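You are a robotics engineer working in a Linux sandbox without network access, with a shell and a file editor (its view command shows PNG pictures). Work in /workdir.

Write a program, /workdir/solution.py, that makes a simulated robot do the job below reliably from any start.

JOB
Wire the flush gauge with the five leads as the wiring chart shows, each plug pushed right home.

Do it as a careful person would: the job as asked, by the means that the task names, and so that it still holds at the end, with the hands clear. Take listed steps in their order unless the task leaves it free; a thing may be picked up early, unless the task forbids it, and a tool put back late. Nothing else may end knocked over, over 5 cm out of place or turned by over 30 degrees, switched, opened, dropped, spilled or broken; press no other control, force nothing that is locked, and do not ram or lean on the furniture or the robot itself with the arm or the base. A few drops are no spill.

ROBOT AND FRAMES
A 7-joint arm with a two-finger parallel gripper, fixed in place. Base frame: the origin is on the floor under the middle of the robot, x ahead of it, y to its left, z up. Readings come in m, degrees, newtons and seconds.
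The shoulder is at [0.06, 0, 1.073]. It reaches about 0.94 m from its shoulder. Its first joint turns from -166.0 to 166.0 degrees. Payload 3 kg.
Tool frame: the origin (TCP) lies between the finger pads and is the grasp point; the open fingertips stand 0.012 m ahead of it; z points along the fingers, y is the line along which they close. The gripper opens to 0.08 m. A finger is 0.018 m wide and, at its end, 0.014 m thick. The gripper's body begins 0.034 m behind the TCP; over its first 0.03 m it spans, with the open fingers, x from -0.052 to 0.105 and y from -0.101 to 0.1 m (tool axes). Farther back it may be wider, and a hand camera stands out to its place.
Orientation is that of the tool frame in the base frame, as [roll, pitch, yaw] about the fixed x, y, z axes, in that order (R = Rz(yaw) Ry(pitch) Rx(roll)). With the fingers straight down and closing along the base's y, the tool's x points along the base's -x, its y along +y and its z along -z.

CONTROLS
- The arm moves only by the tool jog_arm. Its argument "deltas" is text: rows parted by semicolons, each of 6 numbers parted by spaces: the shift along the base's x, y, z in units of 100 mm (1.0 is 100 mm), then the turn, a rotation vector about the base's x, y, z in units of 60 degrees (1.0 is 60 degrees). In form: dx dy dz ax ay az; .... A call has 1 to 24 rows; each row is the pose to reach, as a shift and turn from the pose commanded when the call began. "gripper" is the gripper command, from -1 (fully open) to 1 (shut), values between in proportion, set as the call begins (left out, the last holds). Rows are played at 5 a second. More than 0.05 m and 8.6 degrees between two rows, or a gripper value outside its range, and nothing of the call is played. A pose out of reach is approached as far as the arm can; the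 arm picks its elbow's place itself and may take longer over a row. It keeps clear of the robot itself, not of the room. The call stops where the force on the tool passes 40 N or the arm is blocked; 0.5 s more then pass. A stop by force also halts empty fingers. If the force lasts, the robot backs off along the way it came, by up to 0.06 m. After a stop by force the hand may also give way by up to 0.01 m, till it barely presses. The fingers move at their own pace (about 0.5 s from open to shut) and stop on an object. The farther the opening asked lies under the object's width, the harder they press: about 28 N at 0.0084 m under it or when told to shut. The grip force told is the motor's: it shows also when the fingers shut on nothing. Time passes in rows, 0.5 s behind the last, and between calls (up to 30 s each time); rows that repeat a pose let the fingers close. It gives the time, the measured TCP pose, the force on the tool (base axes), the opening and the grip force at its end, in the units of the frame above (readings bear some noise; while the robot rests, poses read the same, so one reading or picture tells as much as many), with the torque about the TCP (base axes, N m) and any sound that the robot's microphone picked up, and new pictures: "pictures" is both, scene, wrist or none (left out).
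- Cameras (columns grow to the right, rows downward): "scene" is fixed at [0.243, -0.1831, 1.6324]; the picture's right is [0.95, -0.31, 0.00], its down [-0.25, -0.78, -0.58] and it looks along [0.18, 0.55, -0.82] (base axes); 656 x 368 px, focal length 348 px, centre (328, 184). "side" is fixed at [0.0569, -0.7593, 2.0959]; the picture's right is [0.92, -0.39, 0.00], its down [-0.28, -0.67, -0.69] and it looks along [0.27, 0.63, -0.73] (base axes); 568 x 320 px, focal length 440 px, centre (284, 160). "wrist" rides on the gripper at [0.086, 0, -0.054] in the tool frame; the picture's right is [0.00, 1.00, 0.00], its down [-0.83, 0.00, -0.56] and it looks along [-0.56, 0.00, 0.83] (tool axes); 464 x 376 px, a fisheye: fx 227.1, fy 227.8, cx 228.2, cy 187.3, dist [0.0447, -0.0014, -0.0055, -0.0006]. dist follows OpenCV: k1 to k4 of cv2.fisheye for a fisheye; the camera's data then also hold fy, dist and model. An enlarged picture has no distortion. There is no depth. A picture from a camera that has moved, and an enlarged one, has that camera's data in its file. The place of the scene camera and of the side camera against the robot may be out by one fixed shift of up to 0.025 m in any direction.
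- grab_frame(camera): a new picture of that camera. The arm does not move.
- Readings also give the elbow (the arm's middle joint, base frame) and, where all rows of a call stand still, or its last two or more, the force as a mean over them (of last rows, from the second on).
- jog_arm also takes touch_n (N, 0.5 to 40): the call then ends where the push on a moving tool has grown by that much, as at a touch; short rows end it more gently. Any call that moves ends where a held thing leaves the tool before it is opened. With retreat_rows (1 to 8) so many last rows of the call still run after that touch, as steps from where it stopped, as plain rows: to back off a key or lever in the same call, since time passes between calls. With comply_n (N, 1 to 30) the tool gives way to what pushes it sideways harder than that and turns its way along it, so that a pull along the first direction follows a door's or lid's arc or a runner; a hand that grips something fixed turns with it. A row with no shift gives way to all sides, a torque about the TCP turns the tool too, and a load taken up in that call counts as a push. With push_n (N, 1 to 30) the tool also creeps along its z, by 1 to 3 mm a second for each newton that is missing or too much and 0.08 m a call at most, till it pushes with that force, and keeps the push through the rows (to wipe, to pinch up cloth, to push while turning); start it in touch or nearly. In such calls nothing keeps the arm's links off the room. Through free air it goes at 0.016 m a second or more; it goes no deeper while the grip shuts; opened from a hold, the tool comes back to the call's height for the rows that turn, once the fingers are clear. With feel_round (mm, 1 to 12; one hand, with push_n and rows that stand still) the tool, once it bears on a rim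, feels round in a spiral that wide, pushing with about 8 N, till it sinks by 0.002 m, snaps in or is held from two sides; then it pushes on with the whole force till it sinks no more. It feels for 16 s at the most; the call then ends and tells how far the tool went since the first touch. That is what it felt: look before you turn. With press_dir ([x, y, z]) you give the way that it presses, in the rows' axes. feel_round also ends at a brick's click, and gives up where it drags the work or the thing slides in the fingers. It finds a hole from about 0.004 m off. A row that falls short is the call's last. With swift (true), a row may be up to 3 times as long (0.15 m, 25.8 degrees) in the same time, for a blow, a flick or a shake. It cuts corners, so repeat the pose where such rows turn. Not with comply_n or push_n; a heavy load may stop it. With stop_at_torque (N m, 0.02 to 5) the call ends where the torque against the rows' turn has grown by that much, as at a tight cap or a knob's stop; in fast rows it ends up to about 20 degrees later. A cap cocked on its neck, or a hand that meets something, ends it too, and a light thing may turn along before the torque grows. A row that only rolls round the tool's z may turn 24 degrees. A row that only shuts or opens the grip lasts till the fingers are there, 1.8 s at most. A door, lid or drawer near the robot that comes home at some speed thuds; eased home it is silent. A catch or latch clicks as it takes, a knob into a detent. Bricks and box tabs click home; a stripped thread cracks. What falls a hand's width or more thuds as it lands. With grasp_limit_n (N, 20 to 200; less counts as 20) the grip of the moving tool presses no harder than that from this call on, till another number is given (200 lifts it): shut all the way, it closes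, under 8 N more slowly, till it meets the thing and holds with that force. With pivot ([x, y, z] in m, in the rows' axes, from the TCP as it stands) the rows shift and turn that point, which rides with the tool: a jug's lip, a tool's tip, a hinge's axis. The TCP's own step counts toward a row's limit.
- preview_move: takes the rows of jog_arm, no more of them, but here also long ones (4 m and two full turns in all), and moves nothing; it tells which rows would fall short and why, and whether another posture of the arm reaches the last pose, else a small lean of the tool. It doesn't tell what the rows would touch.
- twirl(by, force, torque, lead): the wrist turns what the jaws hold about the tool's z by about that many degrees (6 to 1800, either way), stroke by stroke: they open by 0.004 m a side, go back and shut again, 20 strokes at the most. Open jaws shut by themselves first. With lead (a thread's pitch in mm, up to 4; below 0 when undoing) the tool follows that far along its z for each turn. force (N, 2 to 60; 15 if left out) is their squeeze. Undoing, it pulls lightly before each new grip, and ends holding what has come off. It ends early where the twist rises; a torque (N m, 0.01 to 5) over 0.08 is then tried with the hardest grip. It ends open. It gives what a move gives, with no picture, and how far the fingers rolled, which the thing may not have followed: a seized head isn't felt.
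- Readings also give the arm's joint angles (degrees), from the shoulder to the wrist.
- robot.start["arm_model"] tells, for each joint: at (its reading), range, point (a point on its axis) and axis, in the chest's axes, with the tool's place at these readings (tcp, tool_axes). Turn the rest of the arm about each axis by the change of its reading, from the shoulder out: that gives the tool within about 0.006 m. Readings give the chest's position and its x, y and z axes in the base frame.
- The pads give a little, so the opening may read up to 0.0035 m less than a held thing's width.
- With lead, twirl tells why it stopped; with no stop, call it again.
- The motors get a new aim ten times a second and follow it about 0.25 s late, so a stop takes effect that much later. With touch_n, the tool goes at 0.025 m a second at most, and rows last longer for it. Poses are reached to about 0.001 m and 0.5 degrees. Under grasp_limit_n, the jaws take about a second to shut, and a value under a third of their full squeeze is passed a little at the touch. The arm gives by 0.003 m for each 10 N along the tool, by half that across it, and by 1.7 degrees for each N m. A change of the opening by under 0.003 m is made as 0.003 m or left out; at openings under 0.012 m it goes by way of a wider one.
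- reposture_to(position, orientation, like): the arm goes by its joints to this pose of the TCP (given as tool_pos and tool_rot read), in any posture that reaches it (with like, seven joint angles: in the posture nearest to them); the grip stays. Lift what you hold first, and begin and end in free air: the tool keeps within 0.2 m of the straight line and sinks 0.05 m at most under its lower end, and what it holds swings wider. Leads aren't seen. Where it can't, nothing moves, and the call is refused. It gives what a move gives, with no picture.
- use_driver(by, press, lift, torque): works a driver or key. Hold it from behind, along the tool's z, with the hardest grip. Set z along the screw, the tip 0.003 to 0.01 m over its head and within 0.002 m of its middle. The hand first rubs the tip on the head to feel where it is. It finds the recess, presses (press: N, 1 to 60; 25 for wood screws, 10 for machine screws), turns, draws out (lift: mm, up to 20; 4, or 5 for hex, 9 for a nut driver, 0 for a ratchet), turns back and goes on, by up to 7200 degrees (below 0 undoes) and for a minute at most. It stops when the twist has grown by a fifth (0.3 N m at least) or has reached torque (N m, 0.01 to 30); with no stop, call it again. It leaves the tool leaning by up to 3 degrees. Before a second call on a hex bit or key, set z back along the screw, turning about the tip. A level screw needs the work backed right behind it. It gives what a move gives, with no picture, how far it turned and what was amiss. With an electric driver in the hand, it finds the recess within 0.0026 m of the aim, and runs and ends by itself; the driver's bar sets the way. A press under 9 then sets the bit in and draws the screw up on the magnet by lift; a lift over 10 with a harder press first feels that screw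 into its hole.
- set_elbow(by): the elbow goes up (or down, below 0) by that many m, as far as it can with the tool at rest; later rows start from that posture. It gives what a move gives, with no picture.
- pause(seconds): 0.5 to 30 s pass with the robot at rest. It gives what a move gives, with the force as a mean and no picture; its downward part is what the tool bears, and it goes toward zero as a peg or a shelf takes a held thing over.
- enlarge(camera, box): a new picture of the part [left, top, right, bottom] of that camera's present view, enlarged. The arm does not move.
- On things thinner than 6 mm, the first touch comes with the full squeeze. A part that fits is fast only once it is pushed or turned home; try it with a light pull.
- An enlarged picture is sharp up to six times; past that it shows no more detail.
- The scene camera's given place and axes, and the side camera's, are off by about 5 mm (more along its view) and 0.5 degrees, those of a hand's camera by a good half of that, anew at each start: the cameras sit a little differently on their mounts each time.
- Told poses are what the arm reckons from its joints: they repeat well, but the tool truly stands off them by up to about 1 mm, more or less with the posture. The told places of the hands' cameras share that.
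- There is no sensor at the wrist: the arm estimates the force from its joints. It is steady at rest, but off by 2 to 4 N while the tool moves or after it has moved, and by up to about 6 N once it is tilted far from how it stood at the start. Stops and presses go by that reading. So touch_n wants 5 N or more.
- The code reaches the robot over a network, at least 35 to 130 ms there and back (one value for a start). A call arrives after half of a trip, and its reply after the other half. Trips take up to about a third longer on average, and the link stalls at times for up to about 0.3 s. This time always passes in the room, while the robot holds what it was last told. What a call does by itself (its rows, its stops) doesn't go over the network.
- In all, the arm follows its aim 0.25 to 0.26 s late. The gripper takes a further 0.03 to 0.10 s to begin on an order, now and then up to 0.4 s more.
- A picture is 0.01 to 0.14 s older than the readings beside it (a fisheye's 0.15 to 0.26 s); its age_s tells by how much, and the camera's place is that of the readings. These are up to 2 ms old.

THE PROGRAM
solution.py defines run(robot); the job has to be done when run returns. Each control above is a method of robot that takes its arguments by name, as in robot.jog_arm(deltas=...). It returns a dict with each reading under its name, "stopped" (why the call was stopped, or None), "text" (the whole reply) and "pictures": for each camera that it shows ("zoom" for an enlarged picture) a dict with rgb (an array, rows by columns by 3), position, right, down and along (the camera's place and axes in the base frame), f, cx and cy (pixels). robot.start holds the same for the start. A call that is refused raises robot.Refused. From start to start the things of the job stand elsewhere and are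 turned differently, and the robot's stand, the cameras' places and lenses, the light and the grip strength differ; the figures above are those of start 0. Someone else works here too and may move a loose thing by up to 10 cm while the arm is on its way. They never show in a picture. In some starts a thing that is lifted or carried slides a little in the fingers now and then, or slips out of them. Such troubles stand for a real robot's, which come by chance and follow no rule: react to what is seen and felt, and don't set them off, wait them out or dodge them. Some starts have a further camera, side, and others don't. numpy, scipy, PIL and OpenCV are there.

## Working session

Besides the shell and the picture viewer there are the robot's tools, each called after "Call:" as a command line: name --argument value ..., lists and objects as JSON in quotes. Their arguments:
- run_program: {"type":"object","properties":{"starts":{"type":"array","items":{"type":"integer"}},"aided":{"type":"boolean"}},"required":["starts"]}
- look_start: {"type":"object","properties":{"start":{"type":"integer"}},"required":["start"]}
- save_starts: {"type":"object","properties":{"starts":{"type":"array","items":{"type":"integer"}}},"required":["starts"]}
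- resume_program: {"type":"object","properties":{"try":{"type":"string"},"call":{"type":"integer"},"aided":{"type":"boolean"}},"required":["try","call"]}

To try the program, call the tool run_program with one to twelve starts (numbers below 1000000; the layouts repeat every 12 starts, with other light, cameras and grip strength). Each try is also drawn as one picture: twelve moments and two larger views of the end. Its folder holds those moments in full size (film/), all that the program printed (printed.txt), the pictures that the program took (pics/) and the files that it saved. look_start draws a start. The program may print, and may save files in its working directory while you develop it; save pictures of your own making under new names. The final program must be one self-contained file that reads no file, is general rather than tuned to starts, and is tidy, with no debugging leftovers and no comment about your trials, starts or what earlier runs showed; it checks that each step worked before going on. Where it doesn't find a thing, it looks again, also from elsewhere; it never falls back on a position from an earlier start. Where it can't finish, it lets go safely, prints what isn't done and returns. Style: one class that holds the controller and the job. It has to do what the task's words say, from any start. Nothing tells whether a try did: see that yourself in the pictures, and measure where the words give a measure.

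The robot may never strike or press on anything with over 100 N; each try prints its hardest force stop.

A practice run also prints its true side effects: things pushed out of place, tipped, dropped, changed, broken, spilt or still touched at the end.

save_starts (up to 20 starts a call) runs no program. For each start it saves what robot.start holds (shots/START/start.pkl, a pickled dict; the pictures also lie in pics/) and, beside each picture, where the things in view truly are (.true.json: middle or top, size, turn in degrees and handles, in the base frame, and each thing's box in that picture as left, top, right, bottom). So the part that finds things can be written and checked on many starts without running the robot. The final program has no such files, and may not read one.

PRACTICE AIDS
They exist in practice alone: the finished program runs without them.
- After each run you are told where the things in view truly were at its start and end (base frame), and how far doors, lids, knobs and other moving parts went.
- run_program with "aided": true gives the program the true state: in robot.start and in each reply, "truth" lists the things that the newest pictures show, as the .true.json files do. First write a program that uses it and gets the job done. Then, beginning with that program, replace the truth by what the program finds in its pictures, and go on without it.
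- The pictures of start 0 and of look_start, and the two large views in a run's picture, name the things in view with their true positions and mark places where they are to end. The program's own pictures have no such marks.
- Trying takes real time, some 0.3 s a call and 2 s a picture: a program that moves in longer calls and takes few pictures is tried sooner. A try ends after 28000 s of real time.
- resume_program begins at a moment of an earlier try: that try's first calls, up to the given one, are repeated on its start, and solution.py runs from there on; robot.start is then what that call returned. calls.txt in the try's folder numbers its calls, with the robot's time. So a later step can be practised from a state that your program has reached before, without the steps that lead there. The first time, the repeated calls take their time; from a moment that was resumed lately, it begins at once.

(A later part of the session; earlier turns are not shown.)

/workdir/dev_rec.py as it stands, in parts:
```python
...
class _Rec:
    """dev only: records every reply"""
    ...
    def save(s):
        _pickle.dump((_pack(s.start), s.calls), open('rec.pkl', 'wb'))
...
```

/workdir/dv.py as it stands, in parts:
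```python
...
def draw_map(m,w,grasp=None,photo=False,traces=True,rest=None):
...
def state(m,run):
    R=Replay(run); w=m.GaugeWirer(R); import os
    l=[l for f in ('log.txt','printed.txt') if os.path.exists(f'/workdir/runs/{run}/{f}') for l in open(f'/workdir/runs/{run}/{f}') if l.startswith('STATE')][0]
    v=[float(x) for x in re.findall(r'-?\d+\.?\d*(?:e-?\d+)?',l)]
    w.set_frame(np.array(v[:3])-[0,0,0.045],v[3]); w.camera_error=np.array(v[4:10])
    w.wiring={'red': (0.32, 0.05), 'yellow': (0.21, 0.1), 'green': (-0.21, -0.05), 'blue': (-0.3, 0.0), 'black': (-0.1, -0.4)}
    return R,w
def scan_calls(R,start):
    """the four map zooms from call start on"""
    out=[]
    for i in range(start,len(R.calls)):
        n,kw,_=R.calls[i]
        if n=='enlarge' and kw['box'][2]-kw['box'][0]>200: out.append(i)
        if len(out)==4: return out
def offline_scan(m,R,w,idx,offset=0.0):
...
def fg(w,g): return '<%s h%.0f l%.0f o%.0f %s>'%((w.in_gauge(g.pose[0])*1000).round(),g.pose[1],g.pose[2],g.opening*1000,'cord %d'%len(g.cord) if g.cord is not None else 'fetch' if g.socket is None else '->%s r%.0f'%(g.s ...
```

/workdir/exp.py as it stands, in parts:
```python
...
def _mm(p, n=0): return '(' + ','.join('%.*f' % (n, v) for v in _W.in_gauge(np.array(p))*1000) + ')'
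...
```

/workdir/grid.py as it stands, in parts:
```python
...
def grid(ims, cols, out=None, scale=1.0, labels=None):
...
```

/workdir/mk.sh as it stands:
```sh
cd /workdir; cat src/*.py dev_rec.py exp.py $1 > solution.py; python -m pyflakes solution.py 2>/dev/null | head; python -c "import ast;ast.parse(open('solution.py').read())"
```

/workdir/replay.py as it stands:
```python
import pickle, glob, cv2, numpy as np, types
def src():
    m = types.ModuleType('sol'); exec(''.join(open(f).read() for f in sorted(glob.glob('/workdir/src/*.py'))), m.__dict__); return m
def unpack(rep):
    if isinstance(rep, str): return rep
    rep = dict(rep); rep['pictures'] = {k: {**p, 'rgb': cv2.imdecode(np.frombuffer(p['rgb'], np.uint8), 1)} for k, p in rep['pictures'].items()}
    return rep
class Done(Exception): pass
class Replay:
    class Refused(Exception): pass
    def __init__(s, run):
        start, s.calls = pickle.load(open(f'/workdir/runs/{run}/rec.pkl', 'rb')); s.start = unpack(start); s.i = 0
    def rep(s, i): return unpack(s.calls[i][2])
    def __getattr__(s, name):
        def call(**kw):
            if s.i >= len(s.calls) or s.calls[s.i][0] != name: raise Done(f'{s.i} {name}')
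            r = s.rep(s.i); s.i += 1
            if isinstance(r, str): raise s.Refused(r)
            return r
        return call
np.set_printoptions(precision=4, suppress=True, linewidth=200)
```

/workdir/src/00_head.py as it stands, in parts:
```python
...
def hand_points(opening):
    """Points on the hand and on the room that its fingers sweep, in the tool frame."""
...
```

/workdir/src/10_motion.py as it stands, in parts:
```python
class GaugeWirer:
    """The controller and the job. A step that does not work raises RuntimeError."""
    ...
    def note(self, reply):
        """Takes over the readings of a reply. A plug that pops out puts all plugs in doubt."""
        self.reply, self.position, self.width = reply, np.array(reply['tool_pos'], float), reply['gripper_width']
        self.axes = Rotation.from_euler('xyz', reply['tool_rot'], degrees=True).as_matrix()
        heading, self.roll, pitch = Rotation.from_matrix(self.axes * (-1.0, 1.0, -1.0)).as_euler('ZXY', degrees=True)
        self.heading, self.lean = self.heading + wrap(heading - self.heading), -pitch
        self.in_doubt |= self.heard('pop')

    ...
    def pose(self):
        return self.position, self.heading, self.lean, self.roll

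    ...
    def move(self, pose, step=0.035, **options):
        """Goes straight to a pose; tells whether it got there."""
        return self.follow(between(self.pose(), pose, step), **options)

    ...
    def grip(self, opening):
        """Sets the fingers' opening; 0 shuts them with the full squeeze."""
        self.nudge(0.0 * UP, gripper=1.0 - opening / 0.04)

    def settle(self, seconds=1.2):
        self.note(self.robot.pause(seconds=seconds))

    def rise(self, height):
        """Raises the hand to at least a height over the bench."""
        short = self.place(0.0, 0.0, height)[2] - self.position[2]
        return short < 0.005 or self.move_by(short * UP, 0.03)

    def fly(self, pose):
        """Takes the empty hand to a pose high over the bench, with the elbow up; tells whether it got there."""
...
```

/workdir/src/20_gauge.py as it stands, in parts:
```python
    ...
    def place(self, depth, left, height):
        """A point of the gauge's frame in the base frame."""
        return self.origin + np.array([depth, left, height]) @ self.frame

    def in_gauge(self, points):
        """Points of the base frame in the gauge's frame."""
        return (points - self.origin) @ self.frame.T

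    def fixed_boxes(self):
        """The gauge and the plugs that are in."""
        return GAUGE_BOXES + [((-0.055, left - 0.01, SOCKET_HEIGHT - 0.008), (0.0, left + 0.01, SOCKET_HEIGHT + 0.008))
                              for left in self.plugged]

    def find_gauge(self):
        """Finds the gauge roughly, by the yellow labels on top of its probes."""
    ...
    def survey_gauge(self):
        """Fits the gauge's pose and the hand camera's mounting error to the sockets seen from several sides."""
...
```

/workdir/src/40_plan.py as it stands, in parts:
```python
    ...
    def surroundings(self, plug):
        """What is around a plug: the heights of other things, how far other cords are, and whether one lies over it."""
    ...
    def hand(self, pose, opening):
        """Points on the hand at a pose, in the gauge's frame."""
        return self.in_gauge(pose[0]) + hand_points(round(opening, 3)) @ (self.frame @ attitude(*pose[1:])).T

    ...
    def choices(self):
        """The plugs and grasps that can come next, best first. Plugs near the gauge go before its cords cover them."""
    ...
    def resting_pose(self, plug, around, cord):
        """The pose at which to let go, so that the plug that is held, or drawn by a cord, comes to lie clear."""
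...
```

Call:
run_program --starts '[0,1,4,9]' --aided true

```text
start 0: the program ran to its end; ended at 831 s after 463 calls; force stops 0; side effects: none; picture: runs/019_start0/film.png
truly, at the start (base frame, m): red lead middle [0.256, 0.347, 0.743]; red plug middle [0.265, 0.643, 0.747], turned -2.0 degrees; red plug middle [0.246, 0.052, 0.747], turned 178.0 degrees; yellow lead middle [0.323, 0.425, 0.743]; yellow plug middle [0.321, 0.721, 0.747], turned 1.0 degrees; yellow plug middle [0.327, 0.13, 0.747], turned -180.0 degrees; green lead middle [0.491, 0.25, 0.743]; green plug middle [0.536, 0.54, 0.747], turned -9.0 degrees; green plug middle [0.451, -0.038, 0.747], turned -179.0 degrees; blue lead middle [0.459, 0.246, 0.743]; blue plug middle [0.448, 0.538, 0.747], turned -3.0 degrees; blue plug middle [0.512, -0.042, 0.747], turned -176.0 degrees; black lead middle [0.489, 0.352, 0.743]; black plug middle [0.53, 0.645, 0.746], turned -7.0 degrees; black plug middle [0.423, 0.066, 0.746], turned 162.0 degrees
truly, at the end (base frame, m): red lead middle [0.32, 0.3, 0.751]; red plug middle [0.537, 0.44, 0.785], turned -90.0 degrees; red plug middle [0.244, 0.038, 0.748], turned 177.0 degrees; yellow lead middle [0.362, 0.417, 0.75]; yellow plug middle [0.536, 0.6, 0.785], turned -90.0 degrees; yellow plug middle [0.319, 0.136, 0.748], turned -180.0 degrees; green lead middle [0.476, 0.246, 0.755]; green plug middle [0.505, 0.49, 0.748], turned -176.0 degrees; green plug middle [0.536, 0.18, 0.786], turned -89.0 degrees; blue lead middle [0.398, 0.243, 0.758]; blue plug middle [0.537, 0.39, 0.785], turned -90.0 degrees; blue plug middle [0.537, 0.091, 0.785], turned -91.0 degrees; black lead middle [0.452, 0.163, 0.754]; black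 plug middle [0.536, 0.29, 0.785], turned -90.0 degrees; black plug middle [0.413, -0.078, 0.746], turned -43.0 degrees
Trying again: the fingers did not close on the green lead
Trying again: something is in the way of the fingers
Trying again: the fingers did not close on the green lead
Stopped: CAP
Not done: the red lead has 1 of its 2 plugs in.
Not done: the yellow lead has 1 of its 2 plugs in.
Not done: the green lead has 1 of its 2 plugs in.
Not done: the black lead has 1 of its 2 plugs in.

start 1: the program ran to its end; ended at 845 s after 484 calls; force stops 0; side effects: none; picture: runs/019_start1/film.png
truly, at the start (base frame, m): red lead middle [0.32, 0.344, 0.743]; red plug middle [0.355, 0.637, 0.747], turned -5.0 degrees; red plug middle [0.304, 0.05, 0.747], turned 174.0 degrees; yellow lead middle [0.344, 0.413, 0.743]; yellow plug middle [0.304, 0.705, 0.747], turned 7.0 degrees; yellow plug middle [0.387, 0.121, 0.747], turned -172.0 degrees; green lead middle [0.426, 0.363, 0.743]; green plug middle [0.41, 0.659, 0.747], turned 3.0 degrees; green plug middle [0.444, 0.068, 0.747], turned -177.0 degrees; blue lead middle [0.497, 0.193, 0.743]; blue plug middle [0.468, 0.488, 0.747], turned 6.0 degrees; blue plug middle [0.526, -0.101, 0.747], turned -174.0 degrees; black lead middle [0.556, 0.346, 0.743]; black plug middle [0.578, 0.641, 0.746], turned -4.0 degrees; black plug middle [0.534, 0.051, 0.746], turned 176.0 degrees; wiring chart middle [0.895, 0.329, 0.946], turned -90.0 degrees
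truly, at the end (base frame, m): red lead middle [0.365, 0.275, 0.751]; red plug middle [0.587, 0.39, 0.785], turned -91.0 degrees; red plug middle [0.3, 0.021, 0.748], turned -177.0 degrees; yellow lead middle [0.446, 0.466, 0.759]; yellow plug middle [0.587, 0.55, 0.784], turned -90.0 degrees; yellow plug middle [0.587, 0.44, 0.785], turned -90.0 degrees; green lead middle [0.46, 0.267, 0.76]; green plug middle [0.586, 0.29, 0.786], turned -91.0 degrees; green plug middle [0.587, 0.13, 0.785], turned -90.0 degrees; blue lead middle [0.451, 0.18, 0.757]; blue plug middle [0.587, 0.34, 0.785], turned -90.0 degrees; blue plug middle [0.587, 0.04, 0.785], turned -90.0 degrees; black lead middle [0.393, 0.38, 0.75]; black plug middle [0.408, 0.631, 0.746], turned -31.0 degrees; black plug middle [0.586, 0.24, 0.785], turned -89.0 degrees
Stopped: CAP
Not done: the red lead has 1 of its 2 plugs in.
Not done: the black lead has 1 of its 2 plugs in.

start 4: the program ran to its end; ended at 847 s after 445 calls; force stops 0; side effects: none; picture: runs/019_start4/film.png
truly, at the start (base frame, m): red lead middle [0.338, 0.403, 0.743]; red plug middle [0.291, 0.695, 0.747], turned 10.0 degrees; red plug middle [0.384, 0.111, 0.747], turned -174.0 degrees; yellow lead middle [0.444, 0.424, 0.743]; yellow plug middle [0.398, 0.716, 0.747], turned 10.0 degrees; yellow plug middle [0.5, 0.133, 0.747], turned -173.0 degrees; green lead middle [0.356, 0.143, 0.743]; green plug middle [0.385, 0.438, 0.747], turned -4.0 degrees; green plug middle [0.337, -0.152, 0.747], turned 175.0 degrees; blue lead middle [0.4, 0.285, 0.743]; blue plug middle [0.403, 0.58, 0.747], turned -1.0 degrees; blue plug middle [0.396, -0.011, 0.747], turned 179.0 degrees; black lead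 middle [0.483, 0.354, 0.743]; black plug middle [0.514, 0.645, 0.746], turned -3.0 degrees; black plug middle [0.443, 0.063, 0.746], turned 173.0 degrees
truly, at the end (base frame, m): red lead middle [0.4, 0.455, 0.759]; red plug middle [0.536, 0.61, 0.786], turned -89.0 degrees; red plug middle [0.536, 0.34, 0.785], turned -89.0 degrees; yellow lead middle [0.43, 0.365, 0.76]; yellow plug middle [0.537, 0.5, 0.785], turned -90.0 degrees; yellow plug middle [0.537, 0.39, 0.785], turned -90.0 degrees; green lead middle [0.387, 0.157, 0.758]; green plug middle [0.537, 0.24, 0.785], turned -90.0 degrees; green plug middle [0.537, 0.08, 0.785], turned -90.0 degrees; blue lead middle [0.413, 0.176, 0.758]; blue plug middle [0.537, 0.29, 0.785], turned -90.0 degrees; blue plug middle [0.537, -0.01, 0.785], turned -90.0 degrees; black lead middle [0.398, 0.375, 0.75]; black plug middle [0.342, 0.655, 0.746], turned 20.0 degrees; black plug middle [0.536, 0.19, 0.785], turned -89.0 degrees; wiring chart middle [0.864, 0.33, 0.946], turned -90.0 degrees
Trying again: something is in the way of the fingers
Stopped: CAP
Not done: the black lead has 1 of its 2 plugs in.

start 9: the program ran to its end; ended at 806 s after 439 calls; force stops 0; side effects: none; picture: runs/019_start9/film.png
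truly, at the start (base frame, m): red lead middle [0.282, 0.198, 0.743]; red plug middle [0.29, 0.494, 0.747], turned -2.0 degrees; red plug middle [0.273, -0.098, 0.747], turned 178.0 degrees; yellow lead middle [0.36, 0.348, 0.743]; yellow plug middle [0.39, 0.643, 0.747], turned -6.0 degrees; yellow plug middle [0.333, 0.054, 0.747], turned 174.0 degrees; green lead middle [0.458, 0.275, 0.743]; green plug middle [0.407, 0.565, 0.747], turned 11.0 degrees; green plug middle [0.523, -0.012, 0.747], turned -166.0 degrees; blue lead middle [0.397, 0.182, 0.743]; blue plug middle [0.395, 0.477, 0.747], turned 0.0 degrees; blue plug middle [0.4, -0.114, 0.747], turned -180.0 degrees; black lead middle [0.494, 0.093, 0.742]; black plug middle [0.489, 0.387, 0.746], turned 1.0 degrees; black plug middle [0.497, -0.201, 0.746], turned -179.0 degrees
truly, at the end (base frame, m): red lead middle [0.361, 0.367, 0.752]; red plug middle [0.537, 0.56, 0.785], turned -90.0 degrees; red plug middle [0.281, 0.088, 0.748], turned 168.0 degrees; yellow lead middle [0.352, 0.338, 0.749]; yellow plug middle [0.537, 0.45, 0.785], turned -90.0 degrees; yellow plug middle [0.301, 0.071, 0.748], turned 175.0 degrees; green lead middle [0.392, 0.107, 0.758]; green plug middle [0.537, 0.19, 0.785], turned -90.0 degrees; green plug middle [0.537, 0.03, 0.785], turned -90.0 degrees; blue lead middle [0.4, 0.094, 0.757]; blue plug middle [0.537, 0.24, 0.786], turned -90.0 degrees; blue plug middle [0.537, -0.06, 0.785], turned -89.0 degrees; black lead middle [0.361, 0.254, 0.752]; black plug middle [0.325, 0.522, 0.747], turned -1.0 degrees; black plug middle [0.536, 0.14, 0.785], turned -90.0 degrees
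Trying again: something is in the way of the fingers
Trying again: the fingers did not close on the red lead
Stopped: CAP
Not done: the red lead has 1 of its 2 plugs in.
Not done: the yellow lead has 1 of its 2 plugs in.
Not done: the black lead has 1 of its 2 plugs in.
```

```bash
cd /workdir; cat > lg.py <<'E'
import sys,re
run=sys.argv[1]; lo=int(sys.argv[2]) if len(sys.argv)>2 else 0; hi=int(sys.argv[3]) if len(sys.argv)>3 else 10**9
full=len(sys.argv)>4; n=0
for l in open(f'/workdir/runs/{run}/log.txt'):
    mm=re.search(r'#(\d+)',l); n=int(mm.group(1)) if mm else n
    if not lo<=n<=hi: continue
    l=re.sub(r' cpu[\d.]+','',l.strip()); l=re.sub(r' +',' ',l).replace(' p0.0','').replace(' None','')
    l=re.sub(r'stopped in row \d+: the force on the tool changed by as much as was asked.*got','TOUCH',l)
    l=re.sub(r'; the commanded pose[^;]*?(got|one)','',l)
    if l.startswith('STATE') or re.search(r'(survey_gauge|read_chart|choices)( \{.*)?$',l): continue
    if not full:
        if l.startswith('!') and ('snap' in l or 'TOUCH' in l) and 'pop' not in l: continue
        if re.search(r' (sight|resting_pose|take|lay) ',l) and 'TROUBLE' not in l or 'push_home True' in l or l.startswith('fit') or l.endswith(' ok'): continue
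        if ' scan ' in l:
            if not re.search('MISSED|FALSE|ODD',l): continue
            l=re.sub(r' scan .*plugged',' scan plugged',l)
        l=re.sub(r' s\d\.\d\d>','>',l); l=re.sub(r'(\d)\.\d(?=[,)> ])(?![^<]*r-?\d+>)',r'\1',l)
    print(l[:330])
E
python lg.py 019_start0 0 999 f
```

```text
#29-41 t60 scan bla(-130,-326,-105) bla(-22,258,80) blu(-106,148,90) blu(-42,-434,-85) gre(-103,-430,-90) gre(-17,151,80) red(-288,254,90) red(-308,-339,-95) yel(-232,333,90) yel(-226,-263,-90) plugged 0
#41 t60 CHOICE <G(-21,264,16) h90 l13 o31 fetch>
#44-46 t75 sight <black(-23.5,255.6,6.8) h83.4 s0.79> from <black(-22.0,258.0,7.2) h80.1 s0.85> TRUE bla(-23,255,6) h83 t90
#46-50 t82 take at (-21.9,263.8,15.6) F[-0.2, -0.6, 0.7] w0.0183
#50-50 t82 resting_pose <P(-151.9,283.8,15.7) h90 l13 r0>
#50-55 t92 lay at (-151.9,284.0,65.6) F[-0.3, -0.3, -0.6] w0.0273
#55-68 t111 scan bla(-124,-309,-100) bla(-151,277,90) blu(-104,149,85) blu(-42,-434,-85) gre(-104,-430,-90) gre(-16,151,80) red(-288,254,90) red(-308,-339,-95) yel(-232,333,90) yel(-226,-263,-90) plugged 0
#68 t111 CHOICE <G(-151,274,16) h90 l14 o28 ->-0.1 r0>
#71-73 t125 sight <black(-152.5,276.4,6.8) h91.1 s0.77> from <black(-151.0,277.0,7.2) h90.1 s0.89> TRUE bla(-151,276,6) h91 t90
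#73-77 t133 take at (-151.7,273.0,16.5) F[0.0, 0.3, 1.1] w0.0182
! #81 (-19.7,-99.9,55.5) h-0 l13 F[-3.2, 0.6, -0.7] w0.0182 stopped in row 5: it sank and bears again, or is held from two sides snap
#81-82 t147 push_home True at (-19.7,-99.9,55.5) F[-3.2, 0.6, -0.7] w0.0182
#84-97 t169 scan bla(-166,-322,-135) blu(-104,149,85) blu(-42,-435,-85) gre(-104,-431,-90) gre(-16,151,80) red(-288,254,85) red(-308,-339,-95) yel(-232,333,90) yel(-226,-263,-90) plugged 1
#97 t169 CHOICE <G(-41,-444,17) h75 l26 o31 fetch>
#100-102 t182 sight <blue(-43.0,-435.5,7.4) h-83.4 s0.66> from <blue(-42.0,-435.0,7.2) h-84.9 s0.91> TRUE blu(-42,-433,8) h-83 t90
#102-106 t190 take at (-42.4,-444.3,16.7) F[-0.7, 0.6, 1.0] w0.014
#106-106 t190 resting_pose <P(-142.4,-504.3,16.7) h105 l26 r0>
! #108 (-142.1,-504.6,16.9) h105 l26 F[-0.4, -0.5, 2.0] w0.014 TOUCH
#106-113 t201 lay at (-142.4,-504.5,67.7) F[-1.0, -0.9, -2.3] w0.023
#113-126 t220 scan bla(-166,-322,-135) blu(-143,-497,-75) blu(-111,92,90) gre(-104,-431,-90) gre(-16,151,80) red(-288,254,90) red(-308,-339,-95) yel(-232,333,90) yel(-226,-263,-90) plugged 1
#126 t220 CHOICE <G(-111,89,16) h90 l14 o23 ->0.0 r0>
#129-131 t233 sight <blue(-111.3,92.2,7.4) h87.2 s0.76> from <blue(-111.0,92.0,7.2) h90.1 s0.92> TRUE blu(-111,91,8) h87 t90
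#131-135 t241 take at (-111.5,89.4,15.1) F[-0.5, -0.1, 0.4] w0.0137
! #138 (-18.7,0.2,52.8) h-0 l12 F[-1.7, 1.1, -1.6] w0.0137 stopped in row 5: it sank and bears again, or is held from two sides snap
#138-139 t253 push_home True at (-18.7,0.2,52.8) F[-1.7, 1.1, -1.6] w0.0137
#141-154 t273 scan bla(-166,-322,-135) blu(-147,-485,-85) gre(-104,-431,-90) gre(-16,151,80) red(-288,254,90) red(-308,-339,-95) yel(-232,333,90) yel(-226,-263,-90) plugged 2
#154 t273 CHOICE <G(-43,-144,14) h90 l18 o27 cord29>
! #159 (-42.5,-144.4,14.6) h90 l18 F[-1.2, 0.8, 1.0] w0.0267 TOUCH
#157-163 t295 take at (-42.5,-144.5,15.6) F[-1.0, 0.6, 0.1] w0.0041
#163-163 t295 resting_pose <P(-112.5,-174.5,16.2) h90 l18 r0>
#163-168 t305 lay at (-112.6,-174.7,65.8) F[-0.4, -0.2, -2.1] w0.0129
#168-181 t323 scan bla(-196,-369,-115) blu(-152,-475,-75) gre(-102,-474,-100) gre(-19,109,75) red(-288,254,90) red(-308,-339,-95) yel(-232,333,90) yel(-226,-263,-90) plugged 2
#181 t323 CHOICE <G(-101,-471,15) h-100 l7 o23 ->-0.21 r0>
#184-186 t334 sight <green(-102.8,-473.6,7.4) h-102.8 s0.75> from <green(-102.0,-474.0,7.2) h-99.9 s0.93> TRUE gre(-102,-472,8) h-103 t90
#186-190 t341 take at (-102.6,-470.5,14.8) F[-0.8, 0.7, 0.2] w0.0139
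! #194 (-17.9,-210.6,53.9) h2 l5 F[-2.2, 0.2, -1.0] w0.0139 stopped in row 5: it sank and bears again, or is held from two sides snap
#194-195 t363 push_home True at (-17.9,-210.6,53.9) F[-2.2, 0.2, -1.0] w0.0139
#197-210 t383 scan bla(-195,-369,-115) blu(-152,-475,-75) gre(-44,97,85) red(-288,254,90) red(-308,-340,-95) yel(-232,333,90) yel(-226,-263,-90) plugged 3
#210 t383 CHOICE <G(-76,-140,12) h75 l0 o20 cord23>
! #215 (-76.4,-139.8,12.5) h75 l-0 F[0.0, 0.5, 1.1] w0.0197 TOUCH
#213-219 t405 take at (-76.2,-139.7,13.3) F[0.1, 0.3, -0.4] w0.0055
#219-221 t408 put_away
#221-234 t426 scan bla(-196,-369,-115) blu(-152,-475,-75) gre(-44,98,85) red(-288,254,90) red(-308,-339,-95) yel(-232,333,90) yel(-226,-263,-90) plugged 3
#234 t426 CHOICE <G(-153,-472,15) h-75 l7 o23 ->-0.3 r0>
#237-239 t436 sight <blue(-153.0,-473.7,7.4) h-76.8 s0.73> from <blue(-152.0,-475.0,7.2) h-74.9 s0.93> TRUE blu(-153,-472,8) h-77 t90
#239-243 t443 take at (-153.8,-470.8,14.9) F[0.4, 1.3, 0.7] w0.0139
! #246 (-18.2,-299.7,52.1) h-1 l4 F[-0.8, 1.1, 0.6] w0.0139 stopped in row 5: it sank and bears again, or is held from two sides snap
#246-247 t459 push_home True at (-18.2,-299.7,52.1) F[-0.8, 1.1, 0.6] w0.0139
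#249-262 t479 scan bla(-195,-369,-115) gre(-44,98,85) red(-288,254,90) red(-308,-339,-95) yel(-232,333,90) yel(-234,-262,-85) plugged 4
#262 t479 CHOICE <G(-81,-161,12) h90 l0 o25 cord25>
! #267 (-81.1,-160.9,15.8) h90 l-0 F[-1.0, 1.4, 4.0] w0.023 TOUCH
#265-271 take TROUBLE something is in the way of the fingers | at (-81.1,-160.9,17.2) w0.023
#271-273 t499 put_away
#273-286 t517 scan bla(-195,-369,-115) gre(-44,98,85) red(-288,254,90) red(-308,-339,-95) yel(-232,333,90) yel(-234,-262,-85) plugged 4
#286 t517 CHOICE <G(-232,330,16) h90 l14 o23 ->0.21 r0>
#289-291 t527 sight <yellow(-232.9,332.4,7.4) h90.9 s0.80> from <yellow(-232.0,333.0,7.2) h90.1 s0.96> TRUE yel(-232,331,7) h91 t90
#291-295 t534 take at (-232.6,329.3,15.7) F[-0.1, 1.3, 1.3] w0.0139
! #298 (-18.9,210.1,53.1) h-0 l13 F[-2.5, 1.2, 0.3] w0.0139 stopped in row 5: it sank and bears again, or is held from two sides snap
#298-299 t547 push_home True at (-18.9,210.1,53.1) F[-2.5, 1.2, 0.3] w0.0139
#301-314 t567 scan bla(-195,-369,-115) gre(-44,98,85) red(-288,254,90) red(-308,-339,-95) yel(-235,-258,-90) plugged 5
#314 t567 CHOICE <G(-195,-369,17) h60 l-26 o29 fetch>
#317-319 t577 sight <black(-196.4,-368.4,6.8) h-115.0 s0.83> from <black(-195.0,-369.0,7.2) h-114.9 s0.93> TRUE bla(-196,-368,6) h65 t90
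#319-323 t585 take at (-196.6,-368.0,16.7) F[0.0, 1.0, 2.3] w0.0183
#323-323 t585 resting_pose <P(-126.6,-358.0,16.7) h30 l-26 r0>
#323-328 t595 lay at (-126.6,-358.2,66.8) F[0.0, 1.0, -1.6] w0.0274
#328-341 t613 scan bla(-133,-366,-130) gre(-47,99,90) red(-288,254,90) red(-308,-339,-95) yel(-235,-257,-90) plugged 5
#341 t613 CHOICE <G(-42,-160,12) h90 l0 o23 cord25>
! #346 (-42.5,-159.4,12.4) h90 l0 F[-0.1, 1.0, 2.2] w0.0234 TOUCH
#344-350 t634 take at (-42.3,-159.4,13.5) F[0.0, 1.0, 1.0] w0.005
#350-352 t637 put_away
#352-365 t656 scan bla(-132,-365,-125) gre(-48,101,95) red(-288,254,90) red(-308,-340,-95) yel(-234,-258,-90) plugged 5
#365 t656 CHOICE <G(-132,-365,14) h60 l0 o29 fetch>
#368-370 t666 sight <black(-134.2,-365.5,6.8) h-126.3 s0.78> from <black(-132.0,-365.0,7.2) h-124.9 s0.92> TRUE bla(-132,-364,6) h54 t90
#370-374 t673 take at (-133.3,-363.5,14.6) F[-0.4, 1.1, 1.8] w0.0183
#374-374 t673 resting_pose <P(-123.3,-403.5,14.0) h30 l0 r0>
#374-379 t682 lay at (-123.4,-403.6,64.3) F[-0.8, 1.3, -0.4] w0.0272
#379-392 t700 scan bla(-132,-416,-135) gre(-48,100,95) red(-288,254,90) red(-308,-339,-95) yel(-235,-258,-90) plugged 5
#392 t700 CHOICE <G(-132,-416,14) h45 l0 o28 fetch>
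#395-397 t711 sight <black(-133.6,-417.2,6.8) h-131.9 s0.80> from <black(-132.0,-416.0,7.2) h-134.9 s0.92> TRUE bla(-132,-416,6) h48 t90
#397-401 t721 take at (-132.4,-416.1,13.8) F[-0.8, 1.8, 1.3] w0.0183
#401-401 t721 resting_pose <P(-132.4,-466.1,14.0) h45 l-0 r0>
#401-406 t730 lay at (-132.8,-465.5,63.7) F[-0.3, 0.5, -2.2] w0.0273
#406-419 t748 scan bla(-135,-471,-130) gre(-49,100,95) red(-288,254,90) red(-308,-339,-95) yel(-235,-258,-90) plugged 5
#419 t748 CHOICE <G(-288,251,16) h90 l14 o23 ->0.05 r0>
#422-424 t760 sight <red(-288.9,254.3,7.4) h88.4 s0.79> from <red(-288.0,254.0,7.2) h90.1 s0.92> TRUE red(-288,253,7) h88 t90
#424-428 t767 take at (-288.9,251.1,16.2) F[-1.2, 0.8, 1.1] w0.0139
! #431 (-18.6,50.2,53.5) h-0 l13 F[-3.3, 0.4, -0.5] w0.0139 stopped in row 5: it sank and bears again, or is held from two sides snap
#431-432 t780 push_home True at (-18.6,50.2,53.5) F[-3.3, 0.4, -0.5] w0.0139
#434-447 t801 scan bla(-134,-471,-130) gre(-48,100,90) red(-310,-354,-95) yel(-235,-258,-90) plugged 6
#447 t801 CHOICE <G(-134,-471,14) h45 l0 o29 fetch>
#450-452 t810 sight <black(-135.8,-472.1,6.8) h-129.6 s0.80> from <black(-134.0,-471.0,7.2) h-129.9 s0.91> TRUE bla(-134,-470,6) h50 t90
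#452-456 t818 take at (-134.8,-470.1,13.5) F[-2.0, 1.0, 1.1] w0.0183
#456-456 t818 resting_pose <P(-124.8,-430.1,14.0) h15 l-0 r0>
#456-461 t828 lay at (-125.4,-429.8,64.0) F[-1.6, 0.6, -0.7] w0.0272
#1-461 work TROUBLE CAP | at (-125.4,-429.8,64.0) w0.0272
```

```bash
cd /workdir; for r in 1 4 9; do echo == $r; python lg.py 019_start$r; done
```

```text
== 1
#41 t57 CHOICE <G(-37,170,12) h90 l0 o19 cord12>
#72 t108 CHOICE <G(-74,-188,15) h-80 l7 o28 ->-0.1 r0>
#87-100 t166 scan plugged 1 MISSED bla(-174,349,11) h63 t78 FALSE <black(-168,356,7) h65>
#100 t166 CHOICE <G(-78,-452,17) h90 l26 o25 fetch>
#119-132 t218 scan plugged 1 MISSED bla(-174,349,11) h63 t78 FALSE <black(-168,356,7) h65>
#132 t218 CHOICE <G(-146,-449,16) h-90 l14 o23 ->-0.3 r0>
#160 t268 CHOICE <G(-133,149,16) h105 l14 o23 ->0.0 r0>
#188 t320 CHOICE <G(-249,297,16) h85 l14 o23 ->0.05 r0>
#203-216 t376 scan plugged 4 MISSED bla(-174,349,11) h63 t78 FALSE <black(-168,356,7) h65>
#216 t376 CHOICE <G(-299,366,16) h95 l14 o23 ->0.21 r0>
#231-244 t425 scan plugged 5 MISSED bla(-174,349,11) h63 t78 FALSE <black(-168,356,7) h65>
#244 t425 CHOICE <G(-168,356,16) h60 l13 o29 fetch>
#273 t472 CHOICE <G(-194,318,16) h95 l14 o23 ->-0.05 r0>
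! #286 (-24,-49,55) h-0 l12 F[-0, 0, -1.8] w0.0137 stopped in row 5: it sank and bears again, or is held from two sides
#303 t532 CHOICE <G(-122,314,16) h60 l13 o28 fetch>
#330 t577 CHOICE <G(-165,-238,12) h90 l0 o20 cord3>
#357 t619 CHOICE <G(-144,-210,16) h-65 l14 o23 ->-0.21 r0>
#385 t668 CHOICE <G(-156,313,16) h75 l13 o28 fetch>
#412 t715 CHOICE <G(-195,296,14) h60 l0 o28 fetch>
#439 t760 CHOICE <G(-228,-241,18) h-90 l7 o23 ->0.1 r0>
#468 t814 CHOICE <G(-157,293,14) h60 l0 o29 fetch>
#1-482 work TROUBLE CAP | at (-197,293,64) w0.0271
== 4
#41 t62 CHOICE <G(-54,-159,14) h90 l0 o25 fetch>
#68 t116 CHOICE <G(-120,-374,15) h-45 l7 o23 ->0.1 r0>
#97 t176 CHOICE <G(-36,363,17) h105 l26 o39 fetch>
#102-107 take TROUBLE something is in the way of the fingers | at (-38,363,46) w0.0389
#107-109 t200 put_away
#122 t220 CHOICE <G(-112,-228,16) h-95 l14 o28 ->-0.1 r0>
#151 t294 CHOICE <G(-40,379,16) h90 l13 o28 fetch>
#178 t343 CHOICE <G(-110,388,16) h60 l13 o29 fetch>
#205 t391 CHOICE <G(-156,-299,16) h-90 l21 o23 ->-0.3 r0>
! #220 (-19,-299,161) h0 l20 F[-0, 0, 0.4] w0.0227 OUT OF REACH
#233 t445 CHOICE <G(-171,-182,16) h-85 l21 o23 ->0.05 r0>
#261 t501 CHOICE <G(-264,423,16) h95 l14 o23 ->0.32 r0>
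#289 t559 CHOICE <G(-217,-429,14) h-95 l0 o23 ->-0.21 r0>
#317 t612 CHOICE <G(-133,169,17) h120 l0 o23 ->0.21 r0>
#346 t665 CHOICE <G(-148,392,16) h75 l13 o28 fetch>
#373 t711 CHOICE <G(-178,379,14) h90 l0 o29 fetch>
#400 t760 CHOICE <G(-129,184,16) h70 l14 o23 ->0.0 r0>
#428 t810 CHOICE <G(-183,171,17) h70 l0 o23 ->-0.05 r0>
#1-443 work TROUBLE CAP | at (-26,-49,103) w0.0223
== 9
#41 t61 CHOICE <G(-29,-258,14) h90 l0 o29 fetch>
#71 t119 CHOICE <G(-149,-429,16) h-90 l14 o23 ->-0.21 r0>
#99 t173 CHOICE <G(-58,-452,17) h-90 l-26 o28 fetch>
#126 t221 CHOICE <G(-153,-451,16) h-90 l14 o28 ->-0.1 r0>
#155 t276 CHOICE <G(-59,169,14) h90 l0 o39 fetch>
#182 t326 CHOICE <G(-112,219,16) h85 l14 o23 ->-0.05 r0>
#210 t380 CHOICE <G(-106,290,14) h90 l0 o29 fetch>
#224-237 t428 scan plugged 3 MISSED bla(-227,280,6) h97 t90 FALSE <black(-228,290,7) h100>
#237 t428 CHOICE <G(-158,-351,15) h-90 l7 o23 ->-0.3 r0>
! #249 (-23,-301,54) h2 l6 F[-1, 0, -2.3] w0.0138 stopped in row 5: it sank and bears again, or is held from two sides
#266 t488 CHOICE <G(-163,403,16) h85 l14 o23 ->0.21 r0>
#294 t539 CHOICE <G(-160,200,17) h90 l30 o23 ->0.0 r0>
#322 t596 CHOICE <G(-264,254,17) h90 l30 o23 ->0.32 r0>
#350 t649 CHOICE <G(-227,281,14) h90 l0 o28 fetch>
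#377 t695 CHOICE <G(-189,293,14) h90 l0 o28 fetch>
#404 t744 CHOICE <G(-242,-114,14) h75 l-18 o19 cord4>
#407-412 take TROUBLE something is in the way of the fingers | at (-243,-114,19) w0.0194
#412-414 t763 put_away
#427 t782 CHOICE <G(-261,-57,14) h90 l-18 o19 cord9>
#435-437 t802 put_away
#1-437 work TROUBLE CAP | at (-261,-57,68) w0.01
```

```bash
cd /workdir; cat >> dv.py <<'E'
def plugged_at(run,call):
    out={}; sock=col=None
    for l in open(f'/workdir/runs/{run}/log.txt'):
        mm=re.match(r'\s*!? ?#(\d+)',l)
        if mm and int(mm.group(1))>=call: break
        g=re.search(r'CHOICE.*->(\S+) r',l)
        if g: sock=float(g.group(1))
        g=re.search(r'sight <([a-z]+)',l)
        if g: col=g.group(1)
        if 'push_home True' in l: out[sock]=col
        g=re.search(r'inspect (\S+) \w+ GONE',l)
        if g: out.pop(float(g.group(1)),None)
    return out
def at_scan(m,run,call,offset=0.0):
    R,w=state(m,run); w.plugged=plugged_at(run,call); offline_scan(m,R,w,scan_calls(R,call),offset); return R,w
def gap(m,w,pose,opening):
    pts=w.hand(pose,opening); best=(9,)
    for lo,hi in np.array(w.fixed_boxes()):
        d=np.linalg.norm(np.maximum(np.maximum(lo-pts,pts-hi),0),axis=1); k=d.argmin()
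        if d[k]<best[0]: best=(round(d[k]*1000,1),(m.hand_points(round(opening,3))[k]*1000).round(),(pts[k]*1000).round())
    return best
E
cat > t_s.py <<'E'
from dv import *
import time,sys
m=src(); ims=[]
for a in sys.argv[1:]:
    run,call=a.split(':'); R,w=at_scan(m,run,int(call)); t=time.process_time()
    ch=w.choices(); print(a,len(w.loose),'cpu %.1f'%(time.process_time()-t))
    seen=[]
    for p,g in ch:
        if not any(p is q for q in seen):
            seen.append(p); s=''; rest=None
            if g.socket is None:
                w.position,w.heading,w.lean,w.roll=g.pose; w.width=g.width
                try: rest=w.resting_pose(p,w.surroundings(p),g.cord); s='rest %s h%.0f'%((w.in_gauge(rest[0])*1000).round(),rest[1])
                except RuntimeError: s='NO REST'
            if len(seen)==1: ims.append(draw_map(m,w,g,rest=rest,photo=True))
            print('  ',len(seen),p.colour,(w.in_gauge(p.middle)[:2]*1000).round(),fg(w,g),s)
    for p in w.loose:
        if not any(p is q for q in seen): print('   NO GRASP',p.colour,(w.in_gauge(p.middle)[:2]*1000).round())
grid(ims[:3],1,'v/a.png',1.0)
E
python t_s.py 019_start9:391 019_start0:197; python - <<'E'
from dv import *
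m=src(); R,w=state(m,'019_start4')
for i in range(102,107):
    w.note(R.calls[i][2]); print(i,w.in_gauge(w.position),w.heading,w.lean,w.reply['wrist_force'],w.reply['torque'],gap(m,w,w.pose(),0.039))
E
```

```text
019_start9:391 3 cpu 2.2
   1 black [-228.  281.] <[-228.  281.   14.] h90 l0 o28 fetch> rest [-258.  251.   14.] h90
   2 yellow [-253. -170.] <[-242. -114.   14.] h75 l-18 o19 cord 4> rest [-122.   56.   16.] h75
   3 red [-273. -156.] <[-261.  -95.   14.] h75 l-18 o18 cord 5> rest [-141.   75.   16.] h75
019_start0:197 7 cpu 2.8
   1 green [-44.  97.] <[ -76. -140.   12.] h75 l0 o20 cord 23> rest [-146. -360.   14.] h75
   2 blue [-152. -475.] <[-153. -472.   15.] h-75 l7 o23 ->-0.3 r0> 
   3 yellow [-232.  333.] <[-232.  330.   16.] h90 l14 o23 ->0.21 r0> 
   4 red [-288.  254.] <[-288.  251.   16.] h90 l14 o23 ->0.05 r0> 
   5 black [-195. -369.] <[-200. -380.   17.] h60 l-26 o29 fetch> rest [-130. -340.   17.] h30
   6 yellow [-226. -263.] <[-226. -263.   17.] h90 l-26 o23 fetch> rest [-226. -133.   17.] h60
   7 red [-308. -340.] <[-301. -177.   14.] h75 l-18 o18 cord 15> rest [-211.   73.   16.] h75
102 [-0.0377  0.3621  0.0668] 105.14383715063693 26.000034383489062 [-1.6, 1.3, 0.5] [-0.21, 0.01, -0.12] (np.float64(505.6), array([114.,  16., -90.]), array([-16., 221.,  98.]))
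103 [-0.0383  0.3641  0.0458] 105.20000000000002 25.900000000000006 [-2.4, 2.9, 2.5] [-0.37, 0.03, -0.03] (np.float64(507.2), array([114.,  16., -90.]), array([-17., 223.,  77.]))
104 [-0.0386  0.3638  0.0459] 105.38704650644894 25.800136780848153 [-2.1, 5.6, 1.8] [-0.54, 0.0, 0.05] (np.float64(507.1), array([114.,  16., -90.]), array([-17., 223.,  77.]))
105 [-0.0386  0.3638  0.0459] 105.38704650644894 25.800136780848153 [-2.0, 5.7, 1.5] [-0.52, 0.03, 0.05] (np.float64(507.1), array([114.,  16., -90.]), array([-17., 223.,  77.]))
106 [-0.0381  0.3635  0.0464] 105.28736064479622 25.900137158439275 [-2.4, 3.7, 0.2] [-0.4, 0.03, 0.0] (np.float64(506.7), array([114.,  16., -90.]), array([-16., 222.,  78.]))
```

View /workdir/v/a.png

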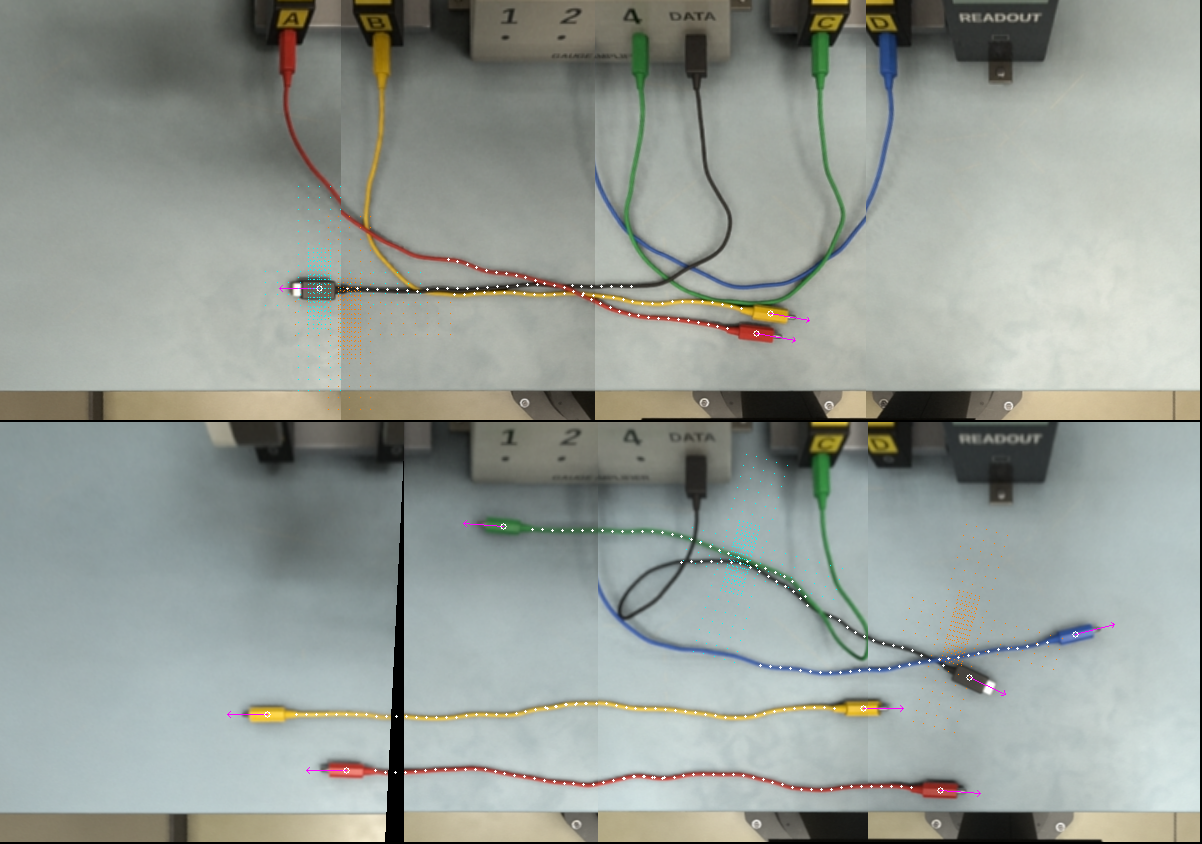

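```bash
cd /workdir; sed -i 's/if d\[k\]<best\[0\]: best=(round(d\[k\]\*1000,1)/if d[k]*1000<best[0]: best=(round(float(d[k])*1000,1)/; s/best=(9,)/best=(9999,)/' dv.py
cat > exp2.py <<'E'

def run(robot):
    robot = _Rec(robot)
    try:
        w = GaugeWirer(robot); w.find_gauge(); w.survey_gauge(); w.grip(0.018)
        def probe(p, shift, tag):
            w.move(p); w.settle(0.5); ok = w.move((p[0] + shift @ w.frame, *p[1:]), 0.002, touch_n=5.0)
            print(tag, 'h%.1f l%.1f' % (w.heading, w.lean), ok, _mm(w.position, 1), w.reply['torque']); w.move(p)
        w.fly((w.place(-0.1, -0.4, 0.2), w.facing, 0.0, 0.0))
        for lean in (0, 14, 22, 26, 30, 34): probe((w.place(-0.07, -0.4, 0.055), w.facing, lean, 0.0), np.array([0.06, 0, 0]), 'nub')
        w.move((w.place(-0.12, -0.4, 0.055), w.facing, 30, 0.0))
        w.fly((w.place(-0.17, -0.4, 0.2), w.facing + 178, 0.0, 0.0))
        for lean in (-30, -15, 0, 15, 30, 45): probe((w.place(-0.16, -0.4, 0.06 if lean > 20 else 0.03), w.facing + 178, lean, 0.0), np.array([0.12, 0, 0]), 'cam')
        w.fly((w.place(-0.06, -0.52, 0.2), w.facing - 90, 0.0, 0.0))
        for left in (-0.53, -0.50, -0.48): probe((w.place(-0.06, left, 0.03), w.facing - 90, 0.0, 0.0), np.array([0.055, 0, 0]), 'side')
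        w.fly((w.place(-0.08, -0.53, 0.2), w.facing, 0.0, 0.0))
        for lean in (30, 35, 40, 50): probe((w.place(-0.05, -0.57, 0.07), w.facing, lean, 0.0), np.array([0, 0, -0.06]), 'bench')
        w.rise(0.22)
    finally:
        robot.save()
E
sh mk.sh exp2.py
```

```text
(no output)
```

Call:
run_program --starts '[4]' --aided true

```text
start 4: the program ran to its end; ended at 242 s after 121 calls; force stops 1, the hardest at 40 N; side effects: none; picture: runs/020_start4/film.png
truly, at the start (base frame, m): red lead middle [0.338, 0.403, 0.743]; red plug middle [0.291, 0.695, 0.747], turned 10.0 degrees; red plug middle [0.384, 0.111, 0.747], turned -174.0 degrees; yellow lead middle [0.444, 0.424, 0.743]; yellow plug middle [0.398, 0.716, 0.747], turned 10.0 degrees; yellow plug middle [0.5, 0.133, 0.747], turned -173.0 degrees; green lead middle [0.356, 0.143, 0.743]; green plug middle [0.385, 0.438, 0.747], turned -4.0 degrees; green plug middle [0.337, -0.152, 0.747], turned 175.0 degrees; blue lead middle [0.4, 0.285, 0.743]; blue plug middle [0.403, 0.58, 0.747], turned -1.0 degrees; blue plug middle [0.396, -0.011, 0.747], turned 179.0 degrees; black lead middle [0.483, 0.354, 0.743]; black plug middle [0.514, 0.645, 0.746], turned -3.0 degrees; black plug middle [0.443, 0.063, 0.746], turned 173.0 degrees
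truly, at the end (base frame, m): red lead middle [0.338, 0.403, 0.743]; red plug middle [0.291, 0.695, 0.747], turned 10.0 degrees; red plug middle [0.384, 0.111, 0.747], turned -174.0 degrees; yellow lead middle [0.444, 0.424, 0.743]; yellow plug middle [0.398, 0.716, 0.747], turned 10.0 degrees; yellow plug middle [0.5, 0.133, 0.747], turned -173.0 degrees; green lead middle [0.356, 0.143, 0.743]; green plug middle [0.385, 0.438, 0.747], turned -4.0 degrees; green plug middle [0.337, -0.152, 0.747], turned 175.0 degrees; blue lead middle [0.4, 0.285, 0.743]; blue plug middle [0.403, 0.58, 0.747], turned -1.0 degrees; blue plug middle [0.396, -0.011, 0.747], turned 179.0 degrees; black lead middle [0.483, 0.354, 0.743]; black plug middle [0.443, 0.063, 0.746], turned 173.0 degrees
nub h0.1 l0.1 False (-51.3,-399.9,54.7) [-0.44, 0.06, -0.19]
nub h0.2 l14.0 False (-38.9,-401.0,55.5) [-0.5, 0.01, -0.07]
nub h0.3 l21.9 False (-30.7,-400.7,55.2) [-0.19, 0.08, 0.07]
nub h0.1 l26.1 False (-26.0,-400.4,55.1) [0.01, -0.33, -0.03]
nub h0.1 l30.0 False (-21.9,-399.9,55.1) [-0.1, -0.13, 0.01]
nub h0.1 l33.8 False (-17.4,-400.4,55.5) [0.03, -0.12, -0.05]
cam h178.3 l-27.9 False (-62.0,-400.1,43.9) [-0.27, 0.24, -0.01]
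cam h178.0 l-15.1 False (-86.7,-399.8,29.2) [0.07, -0.05, -0.08]
cam h178.1 l-7.5 False (-147.7,-399.5,31.4) [-0.12, -0.1, 0.03]
cam h178.1 l-6.3 False (-146.5,-397.7,31.5) [-0.34, 0.06, -0.11]
cam h178.0 l-5.4 False (-147.4,-395.9,32.5) [-0.14, 0.08, 0.12]
cam h178.2 l9.6 False (-118.6,-396.1,40.6) [-0.42, -0.12, -0.02]
side h-89.3 l-0.4 False (-10.1,-529.3,29.5) [-0.19, -0.15, 0.2]
side h-90.0 l-0.2 False (-11.1,-499.8,29.9) [-0.35, 0.03, -0.08]
side h-89.8 l-0.4 False (-18.4,-479.5,30.9) [-0.29, -0.09, -0.06]
bench h0.1 l30.2 False (-49.8,-570.1,15.0) [0.0, 0.14, -0.12]
bench h0.1 l34.8 False (-50.9,-570.5,14.9) [0.01, 0.22, 0.07]
bench h0.1 l39.8 False (-50.2,-570.0,23.1) [-0.12, 0.3, -0.08]
bench h-0.0 l49.9 False (-49.4,-570.5,41.3) [-0.01, 0.3, -0.09]
```

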